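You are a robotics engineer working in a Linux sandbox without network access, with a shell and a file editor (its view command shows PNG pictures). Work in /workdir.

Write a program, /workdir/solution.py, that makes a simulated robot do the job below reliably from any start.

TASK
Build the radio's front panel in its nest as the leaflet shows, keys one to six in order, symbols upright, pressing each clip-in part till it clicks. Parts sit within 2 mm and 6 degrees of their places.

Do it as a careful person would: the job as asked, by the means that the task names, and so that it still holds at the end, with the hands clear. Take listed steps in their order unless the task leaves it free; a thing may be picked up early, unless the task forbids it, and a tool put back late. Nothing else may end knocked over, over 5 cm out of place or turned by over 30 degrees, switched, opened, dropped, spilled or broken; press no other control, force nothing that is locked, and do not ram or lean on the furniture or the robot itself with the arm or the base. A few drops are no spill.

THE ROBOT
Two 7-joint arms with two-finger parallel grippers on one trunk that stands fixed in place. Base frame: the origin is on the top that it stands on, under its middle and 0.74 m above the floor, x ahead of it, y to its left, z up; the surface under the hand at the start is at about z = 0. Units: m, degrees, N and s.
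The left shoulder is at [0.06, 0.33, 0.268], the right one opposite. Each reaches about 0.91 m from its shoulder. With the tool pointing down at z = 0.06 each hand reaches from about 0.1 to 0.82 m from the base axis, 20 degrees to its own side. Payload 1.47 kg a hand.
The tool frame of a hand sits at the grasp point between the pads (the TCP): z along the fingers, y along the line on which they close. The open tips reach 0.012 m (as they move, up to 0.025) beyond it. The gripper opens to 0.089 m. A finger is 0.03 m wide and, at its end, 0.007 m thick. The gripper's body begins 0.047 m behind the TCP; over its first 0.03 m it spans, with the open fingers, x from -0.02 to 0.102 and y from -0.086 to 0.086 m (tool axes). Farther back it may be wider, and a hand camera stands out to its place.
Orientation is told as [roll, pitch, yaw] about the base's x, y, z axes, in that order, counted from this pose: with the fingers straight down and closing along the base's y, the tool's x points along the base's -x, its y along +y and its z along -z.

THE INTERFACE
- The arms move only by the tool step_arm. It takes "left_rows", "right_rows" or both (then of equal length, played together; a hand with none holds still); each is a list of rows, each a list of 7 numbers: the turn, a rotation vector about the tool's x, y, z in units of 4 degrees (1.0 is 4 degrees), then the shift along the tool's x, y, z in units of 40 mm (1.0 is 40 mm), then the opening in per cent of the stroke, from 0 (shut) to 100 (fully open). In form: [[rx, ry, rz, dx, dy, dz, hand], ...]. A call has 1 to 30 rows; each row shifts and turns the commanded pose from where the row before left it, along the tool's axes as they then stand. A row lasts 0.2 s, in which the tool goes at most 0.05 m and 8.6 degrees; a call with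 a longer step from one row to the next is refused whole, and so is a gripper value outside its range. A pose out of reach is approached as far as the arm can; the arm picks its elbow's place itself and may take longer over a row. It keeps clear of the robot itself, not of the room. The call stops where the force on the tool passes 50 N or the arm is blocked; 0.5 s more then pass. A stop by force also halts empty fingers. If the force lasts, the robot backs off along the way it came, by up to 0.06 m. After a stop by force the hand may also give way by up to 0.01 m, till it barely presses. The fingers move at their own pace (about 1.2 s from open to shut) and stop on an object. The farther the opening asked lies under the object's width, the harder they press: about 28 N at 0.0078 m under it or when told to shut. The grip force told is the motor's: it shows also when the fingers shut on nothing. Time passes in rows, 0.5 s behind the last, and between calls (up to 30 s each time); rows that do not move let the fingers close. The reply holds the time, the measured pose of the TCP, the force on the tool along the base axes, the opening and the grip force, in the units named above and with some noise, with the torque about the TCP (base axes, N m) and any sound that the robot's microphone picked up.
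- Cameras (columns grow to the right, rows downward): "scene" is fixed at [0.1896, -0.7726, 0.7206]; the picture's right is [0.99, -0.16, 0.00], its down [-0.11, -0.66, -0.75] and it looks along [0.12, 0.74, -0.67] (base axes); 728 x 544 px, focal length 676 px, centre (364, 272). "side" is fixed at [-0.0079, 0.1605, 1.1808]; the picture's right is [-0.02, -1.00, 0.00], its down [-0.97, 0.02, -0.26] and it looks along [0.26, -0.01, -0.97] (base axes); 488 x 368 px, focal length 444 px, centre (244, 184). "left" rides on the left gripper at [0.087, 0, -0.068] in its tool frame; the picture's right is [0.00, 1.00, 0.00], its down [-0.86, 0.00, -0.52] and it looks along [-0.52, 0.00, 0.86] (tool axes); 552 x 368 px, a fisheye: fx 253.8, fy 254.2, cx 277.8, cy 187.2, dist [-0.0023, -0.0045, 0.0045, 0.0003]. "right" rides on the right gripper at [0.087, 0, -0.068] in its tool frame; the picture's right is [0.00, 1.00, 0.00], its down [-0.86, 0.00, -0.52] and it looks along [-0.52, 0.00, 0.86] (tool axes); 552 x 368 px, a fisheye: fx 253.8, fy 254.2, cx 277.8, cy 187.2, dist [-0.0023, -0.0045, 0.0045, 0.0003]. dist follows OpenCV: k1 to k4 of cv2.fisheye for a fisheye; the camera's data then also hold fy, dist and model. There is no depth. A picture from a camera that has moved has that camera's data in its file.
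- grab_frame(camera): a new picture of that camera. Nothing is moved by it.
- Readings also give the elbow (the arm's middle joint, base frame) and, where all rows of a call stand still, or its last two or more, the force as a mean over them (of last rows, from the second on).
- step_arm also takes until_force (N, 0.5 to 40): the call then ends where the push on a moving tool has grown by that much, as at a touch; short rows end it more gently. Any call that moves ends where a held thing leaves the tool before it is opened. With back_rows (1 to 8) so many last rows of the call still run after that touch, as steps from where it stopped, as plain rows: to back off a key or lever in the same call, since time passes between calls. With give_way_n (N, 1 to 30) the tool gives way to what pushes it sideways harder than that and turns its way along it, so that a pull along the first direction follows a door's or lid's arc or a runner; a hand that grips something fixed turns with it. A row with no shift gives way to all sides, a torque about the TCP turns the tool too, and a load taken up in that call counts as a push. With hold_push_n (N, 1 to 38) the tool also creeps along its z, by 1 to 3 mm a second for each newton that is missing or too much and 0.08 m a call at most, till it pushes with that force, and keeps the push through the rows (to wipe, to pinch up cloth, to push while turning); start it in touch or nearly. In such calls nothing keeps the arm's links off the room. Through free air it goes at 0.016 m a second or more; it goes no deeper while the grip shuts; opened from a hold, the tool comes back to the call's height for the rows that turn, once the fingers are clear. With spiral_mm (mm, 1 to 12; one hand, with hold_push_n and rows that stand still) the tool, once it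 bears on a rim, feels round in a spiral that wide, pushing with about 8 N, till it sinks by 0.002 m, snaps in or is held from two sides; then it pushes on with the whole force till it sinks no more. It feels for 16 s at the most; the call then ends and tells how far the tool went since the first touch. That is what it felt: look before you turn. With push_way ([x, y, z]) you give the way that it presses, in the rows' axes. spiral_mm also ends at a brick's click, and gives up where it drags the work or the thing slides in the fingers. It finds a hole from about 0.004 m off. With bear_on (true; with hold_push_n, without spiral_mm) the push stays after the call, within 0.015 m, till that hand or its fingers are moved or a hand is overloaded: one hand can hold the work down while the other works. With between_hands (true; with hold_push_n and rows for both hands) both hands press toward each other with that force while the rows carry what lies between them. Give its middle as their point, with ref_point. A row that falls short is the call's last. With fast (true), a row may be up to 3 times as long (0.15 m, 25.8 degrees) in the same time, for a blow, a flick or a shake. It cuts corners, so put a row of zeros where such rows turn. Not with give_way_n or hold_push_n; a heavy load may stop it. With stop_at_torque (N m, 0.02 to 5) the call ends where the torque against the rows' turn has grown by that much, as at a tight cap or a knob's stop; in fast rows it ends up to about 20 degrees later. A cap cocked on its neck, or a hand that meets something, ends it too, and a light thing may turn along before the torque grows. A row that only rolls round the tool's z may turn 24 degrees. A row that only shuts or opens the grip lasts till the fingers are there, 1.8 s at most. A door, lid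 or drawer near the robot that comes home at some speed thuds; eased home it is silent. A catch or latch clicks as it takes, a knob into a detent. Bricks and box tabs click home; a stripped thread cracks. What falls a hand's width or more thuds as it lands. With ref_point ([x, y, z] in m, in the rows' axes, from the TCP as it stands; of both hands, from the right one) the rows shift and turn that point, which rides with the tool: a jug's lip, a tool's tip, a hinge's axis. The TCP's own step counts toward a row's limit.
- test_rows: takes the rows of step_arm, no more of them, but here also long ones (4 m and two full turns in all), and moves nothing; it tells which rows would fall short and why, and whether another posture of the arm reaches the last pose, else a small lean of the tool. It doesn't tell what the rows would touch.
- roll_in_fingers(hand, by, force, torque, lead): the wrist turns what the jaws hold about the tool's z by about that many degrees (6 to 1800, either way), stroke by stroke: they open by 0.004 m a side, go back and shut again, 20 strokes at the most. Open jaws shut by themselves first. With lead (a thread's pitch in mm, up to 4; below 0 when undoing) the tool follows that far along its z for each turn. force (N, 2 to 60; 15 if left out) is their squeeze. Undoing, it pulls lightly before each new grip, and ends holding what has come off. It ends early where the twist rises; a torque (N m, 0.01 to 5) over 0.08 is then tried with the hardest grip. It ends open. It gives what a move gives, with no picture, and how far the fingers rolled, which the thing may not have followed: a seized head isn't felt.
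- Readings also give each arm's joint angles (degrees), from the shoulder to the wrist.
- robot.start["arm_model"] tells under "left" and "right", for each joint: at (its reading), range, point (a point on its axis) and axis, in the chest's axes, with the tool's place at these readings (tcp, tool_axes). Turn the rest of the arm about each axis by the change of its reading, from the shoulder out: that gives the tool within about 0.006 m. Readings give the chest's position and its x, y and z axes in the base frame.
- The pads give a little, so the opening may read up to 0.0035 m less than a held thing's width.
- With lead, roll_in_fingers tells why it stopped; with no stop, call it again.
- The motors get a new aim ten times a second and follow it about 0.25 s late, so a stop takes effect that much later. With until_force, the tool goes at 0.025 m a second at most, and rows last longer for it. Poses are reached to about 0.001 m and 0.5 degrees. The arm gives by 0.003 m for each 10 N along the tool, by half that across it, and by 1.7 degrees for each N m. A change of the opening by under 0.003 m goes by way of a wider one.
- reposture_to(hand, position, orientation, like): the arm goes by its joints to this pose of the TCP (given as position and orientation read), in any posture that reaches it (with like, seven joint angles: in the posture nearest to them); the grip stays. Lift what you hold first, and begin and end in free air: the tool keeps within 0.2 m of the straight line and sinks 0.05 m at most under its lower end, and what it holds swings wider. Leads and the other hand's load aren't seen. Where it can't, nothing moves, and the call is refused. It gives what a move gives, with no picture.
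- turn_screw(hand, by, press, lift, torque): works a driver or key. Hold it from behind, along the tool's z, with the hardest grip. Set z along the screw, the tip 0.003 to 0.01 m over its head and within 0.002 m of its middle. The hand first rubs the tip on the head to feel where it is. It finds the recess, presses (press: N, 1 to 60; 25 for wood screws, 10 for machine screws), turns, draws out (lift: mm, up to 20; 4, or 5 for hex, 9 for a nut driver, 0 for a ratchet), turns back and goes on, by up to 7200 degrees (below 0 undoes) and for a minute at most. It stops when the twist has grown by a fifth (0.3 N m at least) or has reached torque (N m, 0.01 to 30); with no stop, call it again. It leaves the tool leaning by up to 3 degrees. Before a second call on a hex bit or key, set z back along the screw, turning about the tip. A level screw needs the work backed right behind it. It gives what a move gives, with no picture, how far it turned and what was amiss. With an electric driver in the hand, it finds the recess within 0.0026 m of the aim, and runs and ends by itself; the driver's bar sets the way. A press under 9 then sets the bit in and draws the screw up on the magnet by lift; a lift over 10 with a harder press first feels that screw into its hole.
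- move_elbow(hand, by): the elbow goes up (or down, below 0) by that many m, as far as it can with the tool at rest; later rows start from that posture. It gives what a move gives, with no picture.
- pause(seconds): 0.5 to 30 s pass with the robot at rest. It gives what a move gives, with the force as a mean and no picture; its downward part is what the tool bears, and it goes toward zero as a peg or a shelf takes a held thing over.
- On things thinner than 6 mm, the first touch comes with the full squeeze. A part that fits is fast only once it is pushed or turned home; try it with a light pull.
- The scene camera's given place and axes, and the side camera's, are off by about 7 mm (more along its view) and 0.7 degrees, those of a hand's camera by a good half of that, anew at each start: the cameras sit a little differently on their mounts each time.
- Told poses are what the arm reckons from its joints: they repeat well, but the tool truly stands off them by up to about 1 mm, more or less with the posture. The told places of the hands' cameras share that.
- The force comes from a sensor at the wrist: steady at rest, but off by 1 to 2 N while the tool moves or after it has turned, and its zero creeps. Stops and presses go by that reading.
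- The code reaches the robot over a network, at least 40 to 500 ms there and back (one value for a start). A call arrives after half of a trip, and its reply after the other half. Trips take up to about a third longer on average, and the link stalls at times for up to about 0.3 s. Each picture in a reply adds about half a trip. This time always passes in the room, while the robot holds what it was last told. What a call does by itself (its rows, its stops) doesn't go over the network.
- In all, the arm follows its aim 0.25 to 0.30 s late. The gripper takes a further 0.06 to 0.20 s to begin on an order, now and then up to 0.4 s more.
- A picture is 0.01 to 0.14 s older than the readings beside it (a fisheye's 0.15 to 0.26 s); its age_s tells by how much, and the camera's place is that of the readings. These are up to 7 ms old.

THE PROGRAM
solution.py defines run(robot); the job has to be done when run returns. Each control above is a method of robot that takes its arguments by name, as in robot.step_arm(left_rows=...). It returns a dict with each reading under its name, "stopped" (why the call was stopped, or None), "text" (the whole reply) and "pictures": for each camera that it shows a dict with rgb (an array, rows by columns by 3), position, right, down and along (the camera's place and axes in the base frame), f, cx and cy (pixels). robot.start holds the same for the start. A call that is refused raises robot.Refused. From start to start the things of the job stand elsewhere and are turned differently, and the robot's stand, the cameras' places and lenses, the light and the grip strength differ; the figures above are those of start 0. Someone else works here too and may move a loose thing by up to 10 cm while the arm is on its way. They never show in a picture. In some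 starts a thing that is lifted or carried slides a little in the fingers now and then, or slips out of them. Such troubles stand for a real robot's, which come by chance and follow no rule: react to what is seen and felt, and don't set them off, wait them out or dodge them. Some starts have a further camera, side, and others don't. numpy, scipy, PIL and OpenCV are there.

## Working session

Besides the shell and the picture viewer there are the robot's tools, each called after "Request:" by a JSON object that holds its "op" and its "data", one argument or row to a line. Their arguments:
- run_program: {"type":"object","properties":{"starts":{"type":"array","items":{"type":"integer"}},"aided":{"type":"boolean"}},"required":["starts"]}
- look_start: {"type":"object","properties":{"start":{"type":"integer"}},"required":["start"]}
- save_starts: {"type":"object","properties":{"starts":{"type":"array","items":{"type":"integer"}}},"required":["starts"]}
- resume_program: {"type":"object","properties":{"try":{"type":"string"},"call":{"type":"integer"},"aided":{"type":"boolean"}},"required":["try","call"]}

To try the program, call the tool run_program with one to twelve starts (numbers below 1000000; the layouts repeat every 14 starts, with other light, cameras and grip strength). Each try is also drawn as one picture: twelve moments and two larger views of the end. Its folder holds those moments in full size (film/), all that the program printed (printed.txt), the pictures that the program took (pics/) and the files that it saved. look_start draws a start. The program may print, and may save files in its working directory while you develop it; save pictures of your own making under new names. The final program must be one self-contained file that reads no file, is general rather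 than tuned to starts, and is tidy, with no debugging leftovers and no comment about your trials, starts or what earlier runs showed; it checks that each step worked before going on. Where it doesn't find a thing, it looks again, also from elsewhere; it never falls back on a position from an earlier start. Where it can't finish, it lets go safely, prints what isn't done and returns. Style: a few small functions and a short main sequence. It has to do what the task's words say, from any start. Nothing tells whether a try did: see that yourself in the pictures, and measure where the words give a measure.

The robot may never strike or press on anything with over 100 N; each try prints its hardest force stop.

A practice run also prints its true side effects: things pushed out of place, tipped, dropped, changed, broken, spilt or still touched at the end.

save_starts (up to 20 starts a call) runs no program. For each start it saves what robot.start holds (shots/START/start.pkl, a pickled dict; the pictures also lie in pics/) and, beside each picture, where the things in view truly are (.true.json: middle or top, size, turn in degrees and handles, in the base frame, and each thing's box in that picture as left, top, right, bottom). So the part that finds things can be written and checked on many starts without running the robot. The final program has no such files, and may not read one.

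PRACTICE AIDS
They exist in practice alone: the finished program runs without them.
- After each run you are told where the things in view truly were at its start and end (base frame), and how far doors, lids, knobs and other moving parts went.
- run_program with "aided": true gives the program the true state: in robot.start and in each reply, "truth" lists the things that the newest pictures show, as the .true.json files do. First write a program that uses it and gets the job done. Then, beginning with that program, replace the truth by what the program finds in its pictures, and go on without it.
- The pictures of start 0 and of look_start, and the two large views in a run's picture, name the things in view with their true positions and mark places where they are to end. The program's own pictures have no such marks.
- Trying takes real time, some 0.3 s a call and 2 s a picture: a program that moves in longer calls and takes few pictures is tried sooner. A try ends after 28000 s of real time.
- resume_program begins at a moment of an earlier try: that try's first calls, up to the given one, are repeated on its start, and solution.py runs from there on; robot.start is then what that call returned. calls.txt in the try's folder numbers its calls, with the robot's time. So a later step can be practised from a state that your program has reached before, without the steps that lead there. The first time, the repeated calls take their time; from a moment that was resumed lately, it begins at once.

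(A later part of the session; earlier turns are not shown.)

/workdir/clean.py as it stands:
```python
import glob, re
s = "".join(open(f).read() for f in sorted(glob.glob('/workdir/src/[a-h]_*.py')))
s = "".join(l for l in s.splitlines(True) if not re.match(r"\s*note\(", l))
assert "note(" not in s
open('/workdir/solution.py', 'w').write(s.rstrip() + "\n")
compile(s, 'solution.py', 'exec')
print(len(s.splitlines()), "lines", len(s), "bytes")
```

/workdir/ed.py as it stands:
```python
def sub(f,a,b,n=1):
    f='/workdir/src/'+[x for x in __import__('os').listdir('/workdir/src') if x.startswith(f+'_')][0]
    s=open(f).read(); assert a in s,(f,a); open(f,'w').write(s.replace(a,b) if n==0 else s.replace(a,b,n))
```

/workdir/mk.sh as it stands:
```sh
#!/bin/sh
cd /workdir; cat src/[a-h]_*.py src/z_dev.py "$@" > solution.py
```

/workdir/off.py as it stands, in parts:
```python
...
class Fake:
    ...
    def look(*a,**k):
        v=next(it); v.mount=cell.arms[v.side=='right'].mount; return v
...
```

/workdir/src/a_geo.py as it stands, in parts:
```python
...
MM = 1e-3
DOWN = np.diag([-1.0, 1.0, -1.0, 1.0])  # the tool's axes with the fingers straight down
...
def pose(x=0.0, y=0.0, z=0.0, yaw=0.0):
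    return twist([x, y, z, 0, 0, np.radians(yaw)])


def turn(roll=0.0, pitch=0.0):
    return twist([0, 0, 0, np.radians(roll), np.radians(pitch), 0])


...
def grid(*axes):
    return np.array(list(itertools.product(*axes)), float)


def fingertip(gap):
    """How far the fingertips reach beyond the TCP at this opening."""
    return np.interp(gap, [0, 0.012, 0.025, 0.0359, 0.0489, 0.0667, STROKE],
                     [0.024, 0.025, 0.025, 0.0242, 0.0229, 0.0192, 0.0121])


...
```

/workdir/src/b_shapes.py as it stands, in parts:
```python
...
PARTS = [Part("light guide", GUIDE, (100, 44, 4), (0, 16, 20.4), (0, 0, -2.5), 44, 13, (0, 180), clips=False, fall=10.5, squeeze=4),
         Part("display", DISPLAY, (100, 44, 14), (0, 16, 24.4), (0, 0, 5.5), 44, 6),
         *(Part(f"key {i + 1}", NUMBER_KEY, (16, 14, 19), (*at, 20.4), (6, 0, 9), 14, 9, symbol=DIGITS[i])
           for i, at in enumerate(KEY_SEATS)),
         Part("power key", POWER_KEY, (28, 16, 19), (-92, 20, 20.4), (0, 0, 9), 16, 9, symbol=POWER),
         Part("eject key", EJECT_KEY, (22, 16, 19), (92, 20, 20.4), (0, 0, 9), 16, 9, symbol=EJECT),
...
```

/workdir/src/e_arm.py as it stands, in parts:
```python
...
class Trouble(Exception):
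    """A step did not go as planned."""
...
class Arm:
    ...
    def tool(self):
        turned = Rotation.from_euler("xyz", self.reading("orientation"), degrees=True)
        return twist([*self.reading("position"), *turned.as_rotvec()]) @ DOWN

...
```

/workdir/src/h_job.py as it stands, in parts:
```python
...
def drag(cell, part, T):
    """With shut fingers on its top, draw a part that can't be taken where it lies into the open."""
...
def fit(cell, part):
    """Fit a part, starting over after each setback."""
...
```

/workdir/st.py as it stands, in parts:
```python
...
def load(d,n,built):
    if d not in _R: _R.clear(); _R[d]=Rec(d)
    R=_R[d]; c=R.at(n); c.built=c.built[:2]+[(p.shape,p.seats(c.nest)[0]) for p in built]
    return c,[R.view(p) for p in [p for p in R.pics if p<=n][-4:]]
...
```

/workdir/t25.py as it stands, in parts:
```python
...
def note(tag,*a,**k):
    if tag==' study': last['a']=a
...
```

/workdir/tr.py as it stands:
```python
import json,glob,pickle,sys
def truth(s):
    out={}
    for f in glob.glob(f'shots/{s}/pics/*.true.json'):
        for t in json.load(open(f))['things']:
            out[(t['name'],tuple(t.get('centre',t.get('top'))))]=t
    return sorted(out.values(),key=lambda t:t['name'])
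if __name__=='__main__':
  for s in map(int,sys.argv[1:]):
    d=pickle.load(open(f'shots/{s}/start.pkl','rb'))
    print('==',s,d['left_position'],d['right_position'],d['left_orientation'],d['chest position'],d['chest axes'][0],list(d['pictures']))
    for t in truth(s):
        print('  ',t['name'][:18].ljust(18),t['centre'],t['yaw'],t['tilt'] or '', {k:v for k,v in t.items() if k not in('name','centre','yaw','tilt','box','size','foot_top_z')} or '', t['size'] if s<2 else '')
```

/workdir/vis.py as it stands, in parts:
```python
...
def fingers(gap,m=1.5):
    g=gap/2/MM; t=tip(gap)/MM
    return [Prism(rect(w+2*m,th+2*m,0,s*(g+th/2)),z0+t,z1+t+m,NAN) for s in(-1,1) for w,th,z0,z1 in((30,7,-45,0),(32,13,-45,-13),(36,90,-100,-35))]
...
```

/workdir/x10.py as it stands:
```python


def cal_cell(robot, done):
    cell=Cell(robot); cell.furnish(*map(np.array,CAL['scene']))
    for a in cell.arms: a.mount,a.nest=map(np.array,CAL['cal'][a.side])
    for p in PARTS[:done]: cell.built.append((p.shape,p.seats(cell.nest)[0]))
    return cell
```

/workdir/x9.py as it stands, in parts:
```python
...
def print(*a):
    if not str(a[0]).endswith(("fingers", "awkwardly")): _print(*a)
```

Request:
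{"op": "resume_program", "data": {
  "try": "035_start288",
  "call": 334,
  "aided": true
}}

```text
start 288: the program ran to its end; ended at 1103 s after 222 calls; force stops 0; side effects: none; picture: runs/038_start288/film.png
truly, at the start (base frame, m): white light guide middle [0.637, -0.375, 0.012], turned -57.0 degrees; silver knob ring middle [-0.173, 0.023, 0.004], turned 67.0 degrees; silver knob ring middle [0.026, -0.097, 0.004], turned 27.0 degrees; display middle [0.239, -0.369, 0.007], turned 30.0 degrees; number one key middle [0.327, -0.376, 0.01], turned -15.0 degrees; number two key middle [0.488, -0.231, 0.01], turned -47.0 degrees; number three key middle [0.416, -0.372, 0.01], turned -51.0 degrees; number four key middle [0.442, -0.294, 0.01], turned -7.0 degrees; number five key middle [0.465, -0.261, 0.01], turned -126.0 degrees; number six key middle [0.523, -0.35, 0.01], turned -69.0 degrees; red power key middle [0.602, -0.435, 0.01], turned -115.0 degrees; blue eject key middle [0.544, -0.312, 0.01], turned 140.0 degrees; black bezel middle [0.154, 0.129, 0.009], turned -37.0 degrees; silver slot trim middle [0.368, -0.084, 0.006], turned -25.0 degrees; black fascia knob middle [0.343, -0.518, 0.01], turned -27.0 degrees; black fascia knob middle [0.402, -0.451, 0.01], turned 173.0 degrees
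truly, at the end (base frame, m): silver knob ring middle [-0.173, 0.023, 0.004], turned 67.0 degrees; silver knob ring middle [0.026, -0.097, 0.004], turned 27.0 degrees; display middle [0.306, -0.16, 0.031], turned -45.0 degrees; number one key middle [0.223, -0.165, 0.03], turned -45.0 degrees; number two key middle [0.239, -0.181, 0.03], turned -45.0 degrees; number three key middle [0.255, -0.197, 0.03], turned -45.0 degrees; number four key middle [0.27, -0.212, 0.03], turned -45.0 degrees; number five key middle [0.286, -0.228, 0.03], turned -45.0 degrees; number six key middle [0.301, -0.243, 0.03], turned -45.0 degrees; red power key middle [0.244, -0.093, 0.03], turned -45.0 degrees; blue eject key middle [0.374, -0.223, 0.03], turned -45.0 degrees; black bezel middle [0.295, -0.172, 0.037], turned -45.0 degrees; silver slot trim middle [0.399, -0.044, 0.005], turned -41.0 degrees; black fascia knob middle [0.343, -0.518, 0.01], turned -27.0 degrees; black fascia knob middle [0.402, -0.451, 0.01], turned 173.0 degrees; leaflet middle [0.56, -0.049, 0.133], turned -41.0 degrees
slot trim: fake
slot trim: it is hemmed in
slot trim: no hand can get there
slot trim: it is hemmed in
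slot trim: no hand can get there
slot trim: it is hemmed in
slot trim: no hand can get there
slot trim: it is hemmed in
slot trim: no hand can get there
slot trim: it is hemmed in
slot trim: no hand can get there
slot trim: no hand can get there
Traceback (most recent call last):
  File "solution.py", line 1641, in run
    globals().get("dev_main", _run)(_Spy(robot))
    ~~~~~~~~~~~~~~~~~~~~~~~~~~~~~~~^^^^^^^^^^^^^
  File "solution.py", line 1670, in dev_main
    fit(cell,part)
    ~~~^^^^^^^^^^^
  File "solution.py", line 1540, in fit
    raise Trouble(f"the {part.name} could not be fitted")
<run_path>.Trouble: the slot trim could not be fitted

dev: robot time 1102.8 real 695 cpu 137 MB 351
```

```bash
cd /workdir && cp sol_v2.txt solution.py; grep -v -E '^      \.|variant|examine' runs/038_start288/notes.txt | cut -c1-220 | tail -70
```

```text
628s #3 == slot trim 
628s #3 TROUBLE fake  TRUE [397. -48.   5.] -42.0 90
628s #3 == slot trim 
628s #3  guess 0.840 [ 0.4  -0.05  0.01] 0.790 [ 0.28 -0.35  0.01]
634s #6  close <396.5 -48.8 0.0 | 0.0 0.0 137.8> 0.858 0.386 1 0  TRUE [397. -48.   5.] -42.0 90
654s #18  study <397.2 -48.6 5.3 | -85.2 -0.2 137.6> 0.520 0.914 0 0  TRUE [397. -48.   5.] -42.0 90
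678s #27 TROUBLE it is hemmed in  TRUE [398. -47.   5.] -41.0 90
678s #27 == slot trim 
678s #27  guess 0.876 [ 0.4  -0.05  0.01] 0.775 [ 0.05 -0.14  0.01]
683s #30  close <396.6 -47.5 0.0 | 0.0 0.0 138.4> 0.869 0.355 1 0  TRUE [398. -47.   5.] -41.0 90
705s #42  study <398.4 -47.7 5.4 | -89.4 0.0 138.4> 0.477 0.929 0 0  TRUE [398. -47.   5.] -41.0 90
705s #42 TROUBLE no hand can get there  TRUE [398. -47.   5.] -41.0 90
705s #42 == slot trim 
705s #42  guess 0.866 [ 0.4  -0.05  0.01] 0.775 [ 0.05 -0.14  0.01]
715s #45  close <396.5 -47.5 0.0 | 0.0 0.0 138.5> 0.867 0.354 1 0  TRUE [398. -47.   5.] -41.0 90
737s #57  study <397.9 -47.6 5.5 | -86.8 -0.1 138.4> 0.485 0.942 0 0  TRUE [398. -47.   5.] -41.0 90
766s #67 TROUBLE it is hemmed in  TRUE [399. -47.   5.] -41.0 90
766s #67 == slot trim 
766s #67  guess 0.867 [ 0.4  -0.05  0.01] 0.895 [ 0.49 -0.52  0.01]
774s #71  close <397.6 -46.7 0.0 | 0.0 0.0 139.1> 0.873 0.356 1 0  TRUE [399. -47.   5.] -41.0 90
799s #84  study <399.0 -46.7 5.5 | 88.0 0.3 -41.1> 0.399 0.901 0 0  TRUE [399. -47.   5.] -41.0 90
799s #84 TROUBLE no hand can get there  TRUE [399. -47.   5.] -41.0 90
799s #84 == slot trim 
799s #84  guess 0.860 [ 0.4  -0.05  0.01] 0.895 [ 0.49 -0.52  0.01]
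811s #87  close <397.3 -46.6 0.0 | 0.0 0.0 139.2> 0.857 0.375 1 0  TRUE [399. -47.   5.] -41.0 90
835s #100  study <398.8 -46.8 5.8 | 88.4 0.1 -41.0> 0.425 0.938 0 0  TRUE [399. -47.   5.] -41.0 90
861s #109 TROUBLE it is hemmed in  TRUE [399. -46.   5.] -41.0 90
861s #109 == slot trim 
861s #109  guess 0.852 [ 0.4  -0.05  0.01] 0.897 [ 0.48 -0.52  0.01]
867s #112  close <403.2 -50.8 0.0 | 0.0 0.0 138.8> 0.840 0.345 1 0  TRUE [399. -46.   5.] -41.0 90
889s #124  study <399.1 -46.0 5.6 | 89.1 -0.1 -41.1> 0.367 0.936 0 0  TRUE [399. -46.   5.] -41.0 90
889s #124 TROUBLE no hand can get there  TRUE [399. -46.   5.] -41.0 90
889s #124 == slot trim 
889s #124  guess 0.868 [ 0.4  -0.05  0.01] 0.897 [ 0.48 -0.52  0.01]
900s #127  close <398.2 -46.5 0.0 | 0.0 0.0 139.0> 0.863 0.385 1 0  TRUE [399. -46.   5.] -41.0 90
920s #139  study <398.9 -46.4 5.3 | 88.1 0.0 -41.1> 0.371 0.904 0 0  TRUE [399. -46.   5.] -41.0 90
951s #149 TROUBLE it is hemmed in  TRUE [399. -45.   5.] -41.0 90
951s #149 == slot trim 
951s #149  guess 0.821 [ 0.4  -0.04  0.01] 0.897 [ 0.48 -0.52  0.01]
960s #153  close <398.4 -45.3 0.0 | 0.0 0.0 138.7> 0.827 0.366 1 0  TRUE [399. -45.   5.] -41.0 90
980s #165  study <399.6 -44.7 5.3 | -86.9 -0.2 138.6> 0.286 0.917 0 0  TRUE [399. -45.   5.] -41.0 90
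980s #165 TROUBLE no hand can get there  TRUE [399. -45.   5.] -41.0 90
980s #165 == slot trim 
980s #165  guess 0.832 [ 0.4  -0.04  0.01] 0.897 [ 0.48 -0.52  0.01]
991s #168  close <398.4 -44.9 0.0 | 0.0 0.0 138.7> 0.817 0.355 1 0  TRUE [399. -45.   5.] -41.0 90
1013s #180  study <399.6 -45.2 5.9 | 82.2 0.7 -41.6> 0.279 0.933 0 0  TRUE [399. -45.   5.] -41.0 90
1041s #190 TROUBLE it is hemmed in  TRUE [399. -44.   5.] -41.0 90
1041s #190 == slot trim 
1041s #190  guess 0.822 [ 0.4  -0.04  0.01] 0.897 [ 0.48 -0.52  0.01]
1050s #195  close <398.2 -44.7 0.0 | 0.0 0.0 138.7> 0.809 0.352 1 0  TRUE [399. -44.   5.] -41.0 90
1070s #207  study <399.7 -44.3 5.6 | 90.2 0.2 -41.4> 0.263 0.932 0 0  TRUE [399. -44.   5.] -41.0 90
1070s #207 TROUBLE no hand can get there  TRUE [399. -44.   5.] -41.0 90
1070s #207 == slot trim 
1070s #207  guess 0.817 [ 0.4  -0.04  0.01] 0.897 [ 0.48 -0.52  0.01]
1082s #210  close <398.4 -44.8 0.0 | 0.0 0.0 138.8> 0.802 0.393 1 0  TRUE [399. -44.   5.] -41.0 90
1103s #222  study <399.9 -44.1 5.6 | 92.3 0.5 -41.5> 0.254 0.933 0 0  TRUE [399. -44.   5.] -41.0 90
1103s #222 TROUBLE no hand can get there  TRUE [399. -44.   5.] -41.0 90
Traceback (most recent call last):
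  File "solution.py", line 1641, in run
    globals().get("dev_main", _run)(_Spy(robot))
    ~~~~~~~~~~~~~~~~~~~~~~~~~~~~~~~^^^^^^^^^^^^^
  File "solution.py", line 1670, in dev_main
    fit(cell,part)
    ~~~^^^^^^^^^^^
  File "solution.py", line 1540, in fit
    raise Trouble(f"the {part.name} could not be fitted")
<run_path>.Trouble: the slot trim could not be fitted
```

```bash
cd /workdir && grep -E ' step ' runs/038_start288/notes.txt | cut -c1-170 | head -30; sed -n 1,40p src/d_kin.py; python3 - <<'E'
import pickle
L=pickle.load(open('/workdir/runs/038_start288/log.pkl','rb'))
for n,a,k,r in L['log']:
    if 19<=n<=24 and a=='step_arm': print(n,{x:y for x,y in k.items() if 'rows' not in x},len(k.get('right_rows',[])),r['stopped'])
E
```

```text
      . #20 661.1 step r [377.5 -63.6 103.1] [0.2, 19.8, -142.6] F[0.2, 0.0, -1.0] g0.0/17.7  
      . #21 664.4 step r [387.8 -55.4  42.8] [0.2, 19.9, -142.6] F[-0.3, -0.2, 0.1] g0.0/17.7  
      . #22 667.7 step r [388.  -55.3  33.5] [0.2, 19.9, -142.6] F[0.2, 0.0, 0.5] g0.0/18.0 stopped in row 13 (right hand): the force on the tool changed by as much as wa
      . #23 672.6 step r [357.5 -79.   28. ] [-0.1, 21.0, -142.8] F[5.5, 3.9, 10.6] g0.0/18.1  
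      . #24 674.5 step r [338.3 -92.9  91. ] [-0.2, 20.1, -142.8] F[0.0, 0.0, 0.0] g0.0/17.7  
      . #59 745.3 step r [378.3 -62.4 102.7] [-0.1, 19.9, -142.6] F[0.1, 0.0, 0.1] g0.0/17.8  
      . #60 748.6 step r [388.6 -55.5  42.7] [-0.1, 19.9, -142.6] F[-0.1, -0.2, -0.2] g0.0/17.6  
      . #61 751.8 step r [388.7 -54.7  33.6] [-0.1, 19.9, -142.6] F[0.0, -0.1, 0.7] g0.0/17.7 stopped in row 13 (right hand): the force on the tool changed by as much as 
      . #62 756.8 step r [358.  -77.5  27.9] [-0.1, 21.0, -142.6] F[5.4, 3.8, 10.4] g0.0/18.1  
      . #63 758.6 step r [339.4 -92.3  92. ] [-0.1, 20.0, -142.4] F[0.2, 0.2, 0.1] g0.0/17.7  
      . #102 843.8 step r [379.7 -61.4 103. ] [-0.1, 19.8, -142.7] F[-0.1, 0.4, -0.2] g0.0/18.1  
      . #103 847.1 step r [389.8 -54.3  42.6] [0.0, 19.8, -142.7] F[0.0, 0.1, 0.4] g0.0/18.2  
      . #104 850.2 step r [389.5 -54.3  33.6] [-0.1, 19.8, -142.7] F[-0.1, -0.2, 0.3] g0.0/18.2 stopped in row 12 (right hand): the force on the tool changed by as much a
      . #105 855.1 step r [359. -77.  28.] [-0.2, 20.9, -142.8] F[5.3, 3.2, 10.0] g0.0/18.4  
      . #106 857.0 step r [340.6 -91.1  91.2] [-0.1, 20.0, -142.7] F[0.0, 0.1, -0.2] g0.0/18.3  
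      . #141 930.1 step r [380.  -61.1 102.3] [0.1, 19.8, -142.7] F[-0.1, -0.2, -0.1] g0.0/17.7  
      . #142 933.5 step r [389.6 -54.   41.9] [0.1, 19.8, -142.7] F[-0.1, -0.1, 0.1] g0.0/18.3  
      . #143 936.5 step r [389.7 -53.3  33.6] [0.1, 19.9, -142.6] F[-0.1, -0.2, 0.6] g0.0/17.5 stopped in row 12 (right hand): the force on the tool changed by as much as
      . #144 941.4 step r [359.  -76.4  27.9] [0.0, 21.0, -142.7] F[5.1, 3.6, 10.1] g0.0/17.6  
      . #145 943.4 step r [340.5 -90.5  91.1] [-0.1, 20.0, -142.9] F[0.3, -0.2, -0.2] g0.0/17.5  
      . #182 1021.6 step r [380.3 -59.7 104.5] [0.2, 20.2, -143.0] F[0.0, -0.2, 0.2] g0.0/17.9  
      . #183 1025.0 step r [390.2 -52.   43.7] [0.2, 20.1, -142.9] F[0.2, -0.1, 0.1] g0.0/18.3  
      . #184 1028.2 step r [390.3 -52.4  33.8] [0.2, 20.2, -142.9] F[-0.1, 0.4, 0.5] g0.0/17.8 stopped in row 13 (right hand): the force on the tool changed by as much as
      . #185 1033.2 step r [359.5 -74.8  27.9] [-0.2, 21.0, -143.1] F[4.8, 3.3, 9.8] g0.0/17.8  
      . #186 1035.1 step r [340.3 -89.9  91.3] [0.0, 20.1, -142.9] F[0.0, 0.3, -0.1] g0.0/17.5  
# ---------------------------------------------------------------- the robot's body

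# Balls that cover the left arm in the SQUARE posture: link, place from the shoulder, radius.
SQUARE = np.array([0.0, 0, 0, 90, 0, 90, 0])
ARM_BALLS = np.array([
    (1, 0, -40, 0, 52), (1, 0, -75, 0, 55), (1, 0, -80, 60, 48), (1, 0, -70, 120, 50), (1, 0, -10, 125, 50),
    (1, 0, 0, 180, 48), (2, 0, 25, 215, 66), (2, 15, 75, 250, 46), (2, 52, 85, 293, 50), (3, 52, 30, 293, 48),
    (3, 60, -10, 300, 68), (3, 100, 0, 345, 48), (3, 150, 0, 370, 46), (4, 205, 0, 370, 44),
    (4, 255, 10, 370, 42), (4, 300, 45, 370, 34), (4, 345, 65, 370, 36), (4, 395, 55, 370, 45),
    (5, 395, 0, 370, 48), (5, 435, 0, 370, 48), (5, 471, 0, 365, 48), (5, 471, 0, 320, 42), (5, 471, 0, 280, 42)])
HAND_BALLS = [(0, 0, -120, 40), (0, 0, -90, 38), (0, 25, -70, 30), (0, -25, -70, 30), (-38, 0, -100, 27),
              (93, 0, -81, 22), (65, 0, -108, 14)]
TRUNK_BALLS = ([(0, 0, z, 52) for z in (5, 35)] + [(x, 0, 100, 36) for x in range(-85, 0, 27)]
               + [(x, y, 92, 17) for x in (18, 38, 58) for y in (-12, 12)]
               + [(-8 - 7.2 * i, 0, 110 + 33 * i, 28) for i in range(20)])


def hand_balls(gap):
    """Balls that cover a hand, in the tool frame."""
    y, z = gap / 2 / MM, fingertip(gap) / MM
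    finger = [(x, y + 3.5, z - 4, 4) for x in (-12, -6, 0, 6, 12)]
    finger += [(x, y + 7, z - up, 8) for x in (-9, 0, 9) for up in (20, 33)]
    finger += [(0, y + 20, z - 52, 20), (0, 0.8 * y + 30, z - 72, 22)]
    return np.vstack([HAND_BALLS, finger, np.multiply(finger, [1, -1, 1, 1])]) * MM


def ball_gaps(moving, fixed):
    """Each moving ball's least distance from the fixed ones."""
    fixed = fixed.reshape(-1, 4)
    gaps = (cdist(moving[..., :3].reshape(-1, 3), fixed[:, :3]) - fixed[:, 3]).min(1)
    return gaps.reshape(moving.shape[:-1]) - moving[..., 3]


class Chain:
    """The kinematics of one arm.  The methods take many postures (rows of joint angles) at once."""

    def __init__(self, start, side):
        model = start["arm_model"][side]
        chest, self.tool = pose(*start["chest position"]), pose(*model["tcp"])
        chest[:3, :3], self.tool[:3, :3] = np.transpose(start["chest axes"]), np.transpose(model["tool_axes"])
20 {} 1 None
21 {'until_force': 4} 13 None
22 {'until_force': 3} 21 stopped in row 13 (right hand): the force on the tool changed by as much as was asked; the commanded pose now lies on the row's line, as far along as the tool got
23 {'hold_push_n': 5} 21 None
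24 {} 6 None
```

```bash
cd /workdir && python3 - <<'E'
from ed import sub
sub('h','''    tools = np.array([pose(*top, away + yaw) @ turn(pitch=pitch) @ pose(z=fingertip(0) + 0.01) @ DOWN
                      for yaw, pitch in grid((0, 90, 180, 270), (0, -20, 20))])''','''    tools = pose(z=0.01) @ [pose(*top, away + yaw) @ leaning(pitch, 0) for yaw, pitch in grid((0, 90, 180, 270), (0, -20, 20))]''')
sub('h','''        tool = tips @ turn(pitch=pitch) @ pose(-0.015 * np.sign(pitch), 0, fingertip(width * MM)) @ DOWN
''','''        tool = tips @ leaning(pitch, width * MM)
''')
sub('h','''def holds(part, T):''','''def leaning(pitch, gap):
    """The pose of a tool that leans by this angle, seen from the lowest point of its fingers."""
    return turn(pitch=pitch) @ pose(-0.015 * np.sign(pitch), 0, fingertip(gap)) @ DOWN


def holds(part, T):''')
sub('h','''[(0, 0, 0, *shift / 0.6)] * 15, hold_push_n=5)''','''[(0, 0, 0, *shift / 0.6)] * 15, hold_push_n=5, push_way=(-arm.tool[2, :3]).tolist())''')
E
cat > x11.py <<'E'


def dev_main(robot):
    cell=cal_cell(robot,11); part=PARTS[11]; cell.setbacks=1; cell.fallen=True
    cell.look(np.array([0.398,-0.048,0]),0.25)
    T=pose(0.3975,-0.0483,0.005,137.7)@turn(roll=-90)@pose(*-part.middle)
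    reach=cell.reach
    def only(tools,below,costs,opening,arms):
        w=reach(tools,below,costs,opening,arms)
        if len(tools)==12:
            note('ways',sorted({(a.side[0],int(i)) for a,i,q in w}))
            w=[x for x in w if x[1]==ONLY]
        return w
    cell.reach=only
    drag(cell,part,T)
    note('after',part=part)
E
echo "ONLY=2" > /tmp/only.py; ./mk.sh cal_last.py x10.py x11.py /tmp/only.py
```

```text
(no output)
```

Request:
{"op": "resume_program", "data": {
  "try": "035_start288",
  "call": 334,
  "aided": true
}}

```text
start 288: the program ran to its end; ended at 629 s after 3 calls; force stops 0; side effects: none; picture: runs/039_start288/film.png
truly, at the start (base frame, m): white light guide middle [0.637, -0.375, 0.012], turned -57.0 degrees; silver knob ring middle [-0.173, 0.023, 0.004], turned 67.0 degrees; silver knob ring middle [0.026, -0.097, 0.004], turned 27.0 degrees; display middle [0.239, -0.369, 0.007], turned 30.0 degrees; number one key middle [0.327, -0.376, 0.01], turned -15.0 degrees; number two key middle [0.488, -0.231, 0.01], turned -47.0 degrees; number three key middle [0.416, -0.372, 0.01], turned -51.0 degrees; number four key middle [0.442, -0.294, 0.01], turned -7.0 degrees; number five key middle [0.465, -0.261, 0.01], turned -126.0 degrees; number six key middle [0.523, -0.35, 0.01], turned -69.0 degrees; red power key middle [0.602, -0.435, 0.01], turned -115.0 degrees; blue eject key middle [0.544, -0.312, 0.01], turned 140.0 degrees; black bezel middle [0.154, 0.129, 0.009], turned -37.0 degrees; silver slot trim middle [0.368, -0.084, 0.006], turned -25.0 degrees; black fascia knob middle [0.343, -0.518, 0.01], turned -27.0 degrees; black fascia knob middle [0.402, -0.451, 0.01], turned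 173.0 degrees
truly, at the end (base frame, m): silver knob ring middle [-0.173, 0.023, 0.004], turned 67.0 degrees; silver knob ring middle [0.026, -0.097, 0.004], turned 27.0 degrees; display middle [0.306, -0.16, 0.031], turned -45.0 degrees; number one key middle [0.223, -0.165, 0.03], turned -45.0 degrees; number two key middle [0.239, -0.181, 0.03], turned -45.0 degrees; number three key middle [0.255, -0.197, 0.03], turned -45.0 degrees; number four key middle [0.27, -0.212, 0.03], turned -45.0 degrees; number five key middle [0.286, -0.228, 0.03], turned -45.0 degrees; number six key middle [0.301, -0.243, 0.03], turned -45.0 degrees; red power key middle [0.244, -0.093, 0.03], turned -45.0 degrees; blue eject key middle [0.374, -0.223, 0.03], turned -45.0 degrees; black bezel middle [0.295, -0.172, 0.037], turned -45.0 degrees; silver slot trim middle [0.397, -0.048, 0.005], turned -42.0 degrees; black fascia knob middle [0.343, -0.518, 0.01], turned -27.0 degrees; black fascia knob middle [0.402, -0.451, 0.01], turned 173.0 degrees; leaflet middle [0.558, -0.05, 0.133], turned -41.0 degrees
Traceback (most recent call last):
  File "solution.py", line 1645, in run
    globals().get("dev_main", _run)(_Spy(robot))
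    ~~~~~~~~~~~~~~~~~~~~~~~~~~~~~~~^^^^^^^^^^^^^
  File "solution.py", line 1676, in dev_main
    drag(cell,part,T)
    ~~~~^^^^^^^^^^^^^
  File "solution.py", line 1352, in drag
    arm, index = cell.approach(cell.reach(above, tools, tilt(tools @ DOWN), 0, cell.arms), above)
                 ~~~~~~~~~~~~~^^^^^^^^^^^^^^^^^^^^^^^^^^^^^^^^^^^^^^^^^^^^^^^^^^^^^^^^^^^^^^^^^^^
  File "solution.py", line 999, in approach
    raise NoWay
<run_path>.NoWay: no hand can get there

dev: robot time 628.5 real 8 cpu 2 MB 193
```

```bash
cd /workdir && cp sol_v2.txt solution.py; tail -9 runs/039_start288/notes.txt | cut -c1-200
```

```text
    drag(cell,part,T)
    ~~~~^^^^^^^^^^^^^
  File "solution.py", line 1352, in drag
    arm, index = cell.approach(cell.reach(above, tools, tilt(tools @ DOWN), 0, cell.arms), above)
                 ~~~~~~~~~~~~~^^^^^^^^^^^^^^^^^^^^^^^^^^^^^^^^^^^^^^^^^^^^^^^^^^^^^^^^^^^^^^^^^^^
  File "solution.py", line 999, in approach
    raise NoWay
<run_path>.NoWay: no hand can get there
```

```bash
cd /workdir && grep ways runs/039_start288/notes.txt | head -1; sed -i 's/w=\[x for x in w if x\[1\]==ONLY\]/w=[x for x in w if ONLY is None or x[1]==ONLY]/' x11.py; echo "ONLY=None" > /tmp/only.py; ./mk.sh cal_last.py x10.py x11.py /tmp/only.py
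```

```text
628s #3 ways [('l', 5), ('l', 10), ('r', 5), ('r', 10)]
```

Request:
{"op": "resume_program", "data": {
  "try": "035_start288",
  "call": 334,
  "aided": true
}}

```text
start 288: the program ran to its end; ended at 650 s after 12 calls; force stops 0; side effects: none; picture: runs/040_start288/film.png
truly, at the start (base frame, m): white light guide middle [0.637, -0.375, 0.012], turned -57.0 degrees; silver knob ring middle [-0.173, 0.023, 0.004], turned 67.0 degrees; silver knob ring middle [0.026, -0.097, 0.004], turned 27.0 degrees; display middle [0.239, -0.369, 0.007], turned 30.0 degrees; number one key middle [0.327, -0.376, 0.01], turned -15.0 degrees; number two key middle [0.488, -0.231, 0.01], turned -47.0 degrees; number three key middle [0.416, -0.372, 0.01], turned -51.0 degrees; number four key middle [0.442, -0.294, 0.01], turned -7.0 degrees; number five key middle [0.465, -0.261, 0.01], turned -126.0 degrees; number six key middle [0.523, -0.35, 0.01], turned -69.0 degrees; red power key middle [0.602, -0.435, 0.01], turned -115.0 degrees; blue eject key middle [0.544, -0.312, 0.01], turned 140.0 degrees; black bezel middle [0.154, 0.129, 0.009], turned -37.0 degrees; silver slot trim middle [0.368, -0.084, 0.006], turned -25.0 degrees; black fascia knob middle [0.343, -0.518, 0.01], turned -27.0 degrees; black fascia knob middle [0.402, -0.451, 0.01], turned 173.0 degrees
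truly, at the end (base frame, m): silver knob ring middle [-0.173, 0.023, 0.004], turned 67.0 degrees; silver knob ring middle [0.026, -0.097, 0.004], turned 27.0 degrees; display middle [0.306, -0.16, 0.031], turned -45.0 degrees; number one key middle [0.223, -0.165, 0.03], turned -45.0 degrees; number two key middle [0.239, -0.181, 0.03], turned -45.0 degrees; number three key middle [0.255, -0.197, 0.03], turned -45.0 degrees; number four key middle [0.27, -0.212, 0.03], turned -45.0 degrees; number five key middle [0.286, -0.228, 0.03], turned -45.0 degrees; number six key middle [0.301, -0.243, 0.03], turned -45.0 degrees; red power key middle [0.244, -0.093, 0.03], turned -45.0 degrees; blue eject key middle [0.374, -0.223, 0.03], turned -45.0 degrees; black bezel middle [0.295, -0.172, 0.037], turned -45.0 degrees; silver slot trim middle [0.365, -0.072, 0.005], turned -42.0 degrees; black fascia knob middle [0.343, -0.518, 0.01], turned -27.0 degrees; black fascia knob middle [0.402, -0.451, 0.01], turned 173.0 degrees; leaflet middle [0.559, -0.049, 0.133], turned -41.0 degrees
dev: robot time 649.5 real 37 cpu 4 MB 193
```

```bash
cd /workdir && cp sol_v2.txt solution.py; tail -9 runs/040_start288/notes.txt | cut -c1-200
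```

```text
629s #3 ways [('l', 5), ('l', 10), ('r', 5), ('r', 10)]
      . #4 631.8 repo r [401.5 -53.7 108. ] [0.0, 19.8, -53.4] F[-3.3, 1.3, 0.3] g14.9/0.0  
      . #5 633.1 step r [401.5 -53.6 108. ] [0.0, 19.8, -53.4] F[-3.1, 1.5, 0.3] g0.0/18.2  
      . #6 636.5 step r [394.1 -44.2  46.8] [-0.1, 19.8, -53.4] F[-0.3, 0.1, 0.1] g0.0/18.1  
      . #7 639.2 step r [394.4 -43.8  40.2] [0.0, 19.8, -53.4] F[-0.7, -0.4, -0.1] g0.0/18.1 stopped in row 10 (right hand): the force on the tool changed by as much as was asked; the commanded pose n
      . #8 644.1 step r [355.6 -72.4  38. ] [0.3, 19.7, -53.4] F[1.7, -0.1, 5.5] g0.0/18.4  
      . #9 646.0 step r [364.5 -87.  105.6] [0.1, 20.1, -53.4] F[0.1, -0.4, 0.1] g0.0/18.0  
      . #10 648.4 repo r [ 429.8 -103.8  229.7] [0.1, 15.8, -60.2] F[0.5, 0.1, 0.0] g0.0/17.7  
650s #12 after   TRUE [365. -72.   5.] -42.0 90
```

```bash
cd /workdir && python3 - <<'E'
from ed import sub
sub('h','''    tools = pose(z=0.01) @ [pose(*top, away + yaw) @ leaning(pitch, 0) for yaw, pitch in grid((0, 90, 180, 270), (0, -20, 20))]''','''    tools = pose(z=0.01) @ [pose(*top, away + yaw) @ leaning(pitch, 0)
                            for yaw, pitch in grid(range(0, 360, 45), (0, -20, 20, -35, 35))]''')
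E
cat > x11.py <<'E'


def dev_main(robot):
    cell=cal_cell(robot,11); part=PARTS[11]; cell.fallen=True
    cell.look(np.array([0.398,-0.048,0]),0.25)
    global attempt
    orig=attempt
    def first(cell,part):
        if cell.setbacks==0:
            cell.sightings.append(np.zeros(3)); cell.fallen=True; raise Trouble('fake')
        return orig(cell,part)
    attempt=first
    fit(cell,part)
    note('after',part=part)
E
./mk.sh cal_last.py x10.py x11.py
```

```text
(no output)
```

Request:
{"op": "resume_program", "data": {
  "try": "035_start288",
  "call": 334,
  "aided": true
}}

```text
start 288: the program ran to its end; ended at 818 s after 95 calls; force stops 0; side effects: none; picture: runs/041_start288/film.png
truly, at the start (base frame, m): white light guide middle [0.637, -0.375, 0.012], turned -57.0 degrees; silver knob ring middle [-0.173, 0.023, 0.004], turned 67.0 degrees; silver knob ring middle [0.026, -0.097, 0.004], turned 27.0 degrees; display middle [0.239, -0.369, 0.007], turned 30.0 degrees; number one key middle [0.327, -0.376, 0.01], turned -15.0 degrees; number two key middle [0.488, -0.231, 0.01], turned -47.0 degrees; number three key middle [0.416, -0.372, 0.01], turned -51.0 degrees; number four key middle [0.442, -0.294, 0.01], turned -7.0 degrees; number five key middle [0.465, -0.261, 0.01], turned -126.0 degrees; number six key middle [0.523, -0.35, 0.01], turned -69.0 degrees; red power key middle [0.602, -0.435, 0.01], turned -115.0 degrees; blue eject key middle [0.544, -0.312, 0.01], turned 140.0 degrees; black bezel middle [0.154, 0.129, 0.009], turned -37.0 degrees; silver slot trim middle [0.368, -0.084, 0.006], turned -25.0 degrees; black fascia knob middle [0.343, -0.518, 0.01], turned -27.0 degrees; black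 fascia knob middle [0.402, -0.451, 0.01], turned 173.0 degrees
truly, at the end (base frame, m): silver knob ring middle [-0.173, 0.023, 0.004], turned 67.0 degrees; silver knob ring middle [0.026, -0.097, 0.004], turned 27.0 degrees; display middle [0.306, -0.16, 0.031], turned -45.0 degrees; number one key middle [0.223, -0.165, 0.03], turned -45.0 degrees; number two key middle [0.239, -0.181, 0.03], turned -45.0 degrees; number three key middle [0.255, -0.197, 0.03], turned -45.0 degrees; number four key middle [0.27, -0.212, 0.03], turned -45.0 degrees; number five key middle [0.286, -0.228, 0.03], turned -45.0 degrees; number six key middle [0.301, -0.243, 0.03], turned -45.0 degrees; red power key middle [0.244, -0.093, 0.03], turned -45.0 degrees; blue eject key middle [0.374, -0.223, 0.03], turned -45.0 degrees; black bezel middle [0.295, -0.172, 0.037], turned -45.0 degrees; silver slot trim middle [0.332, -0.134, 0.04], turned -45.0 degrees; black fascia knob middle [0.343, -0.518, 0.01], turned -27.0 degrees; black fascia knob middle [0.402, -0.451, 0.01], turned 173.0 degrees; leaflet middle [0.559, -0.049, 0.133], turned -41.0 degrees
slot trim: fake
slot trim: it is hemmed in
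slot trim: it lies awkwardly
dev: robot time 817.6 real 243 cpu 40 MB 337
```

```bash
cd /workdir && cp sol_v2.txt solution.py; grep -v -E '^      \.|variant|examine' runs/041_start288/notes.txt | cut -c1-220 | tail -50
```

```text
628s #3 == slot trim 
628s #3 TROUBLE fake  TRUE [397. -48.   5.] -42.0 90
628s #3 == slot trim 
628s #3  guess 0.838 [ 0.4  -0.05  0.01] 0.789 [ 0.28 -0.35  0.01]
634s #6  close <396.6 -48.7 0.0 | 0.0 0.0 137.8> 0.850 0.390 1 0  TRUE [397. -48.   5.] -42.0 90
654s #18  study <397.5 -48.1 5.5 | -90.3 -0.0 137.7> 0.510 0.936 0 0  TRUE [397. -48.   5.] -42.0 90
679s #27 TROUBLE it is hemmed in  TRUE [371. -68.   5.] -42.0 90
679s #27 == slot trim 
679s #27  guess 0.879 [ 0.37 -0.07  0.01] 0.880 [ 0.62 -0.41  0.01]
684s #30  close <370.2 -67.4 0.0 | 0.0 0.0 138.8> 0.847 0.325 1 0  TRUE [371. -68.   5.] -42.0 90
707s #42  study <371.2 -67.8 4.7 | -90.9 -0.0 138.0> 0.725 0.779 0 0  TRUE [371. -68.   5.] -42.0 90
718s #46  hover <370.5 -66.9 4.7 | -90.9 -0.0 138.0> 0.765 right <-39.0 -22.0 6.0 | 90.0 0.0 0.0> -4.974 False  TRUE [371. -68.   5.] -42.0 90
726s #50  room 0.045 <39.0 0.0 31.3 | 0.0 0.0 0.0>
738s #54  taker <0.1 0.5 0.1 | -0.2 0.0 0.1>
754s #62  put down [0.22 0.09 0.01] 0.000  TRUE [222.  86.   6.] -45.0 0
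759s #65 TROUBLE it lies awkwardly  TRUE [222.  86.   6.] -45.0 0
759s #65 == slot trim 
759s #65  guess 0.956 [0.22 0.09 0.01] 0.761 [-0.09 -0.04  0.01]
764s #68  close <222.5 84.6 0.0 | 0.0 0.0 134.7> 0.976 0.815 1 0  TRUE [222.  86.   6.] -45.0 0
787s #80  study <222.2 85.8 5.5 | -0.6 0.0 -45.2> 0.357 0.703 0 0  TRUE [222.  86.   6.] -45.0 0
797s #84  hover <222.6 85.1 5.5 | -0.6 0.0 -45.1> 0.801 left <-0.0 -0.0 31.3 | 0.0 0.0 180.0> 0.000 True  TRUE [222.  86.   6.] -45.0 0
815s #93  down [ 0.91 -0.64 -0.64]  TRUE [ 332. -134.   40.] -45.0 0
818s #95  done   TRUE [ 332. -134.   40.] -45.0 0
818s #95 after   TRUE [ 332. -134.   40.] -45.0 0
```

```bash
cd /workdir && python3 clean.py && diff sol_v2.txt solution.py; cp solution.py sol_v3.txt; rm -rf src_bak_v3; cp -r src src_bak_v3; md5sum solution.py; python3 -m pyflakes solution.py 2>&1 | head; (time timeout 550 python3 mock.py 8) 2>&1 | tail -8; md5sum solution.py
```

```text
1552 lines 79453 bytes
1217a1218,1222
> def leaning(pitch, gap):
>     """The pose of a tool that leans by this angle, seen from the lowest point of its fingers."""
>     return turn(pitch=pitch) @ pose(-0.015 * np.sign(pitch), 0, fingertip(gap)) @ DOWN
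> 
> 
1231c1236
<         tool = tips @ turn(pitch=pitch) @ pose(-0.015 * np.sign(pitch), 0, fingertip(width * MM)) @ DOWN
---
>         tool = tips @ leaning(pitch, width * MM)
1332,1333c1337,1338
<     tools = np.array([pose(*top, away + yaw) @ turn(pitch=pitch) @ pose(z=fingertip(0) + 0.01) @ DOWN
<                       for yaw, pitch in grid((0, 90, 180, 270), (0, -20, 20))])
---
>     tools = pose(z=0.01) @ [pose(*top, away + yaw) @ leaning(pitch, 0)
>                             for yaw, pitch in grid(range(0, 360, 45), (0, -20, 20, -35, 35))]
1339c1344
<         arm.rub([(0, 0, 0, *shift / 0.4)] * 10, hold_push_n=4)
---
>         arm.rub([np.zeros(6)] * 6 + [(0, 0, 0, *shift / 0.6)] * 15, hold_push_n=5, push_way=(-arm.tool[2, :3]).tolist())
7841c011982f1d69b25a998bfff53061  solution.py
python3.13: No module named pyflakes
The front panel is built.
dev: robot time 387.3 real 88 cpu 104 MB 365

real	1m28.888s
user	1m43.245s
sys	0m0.852s
7841c011982f1d69b25a998bfff53061  solution.py
```

```bash
cd /workdir && md5sum solution.py sol_v3.txt
```

```text
7841c011982f1d69b25a998bfff53061  solution.py
7841c011982f1d69b25a998bfff53061  sol_v3.txt
```

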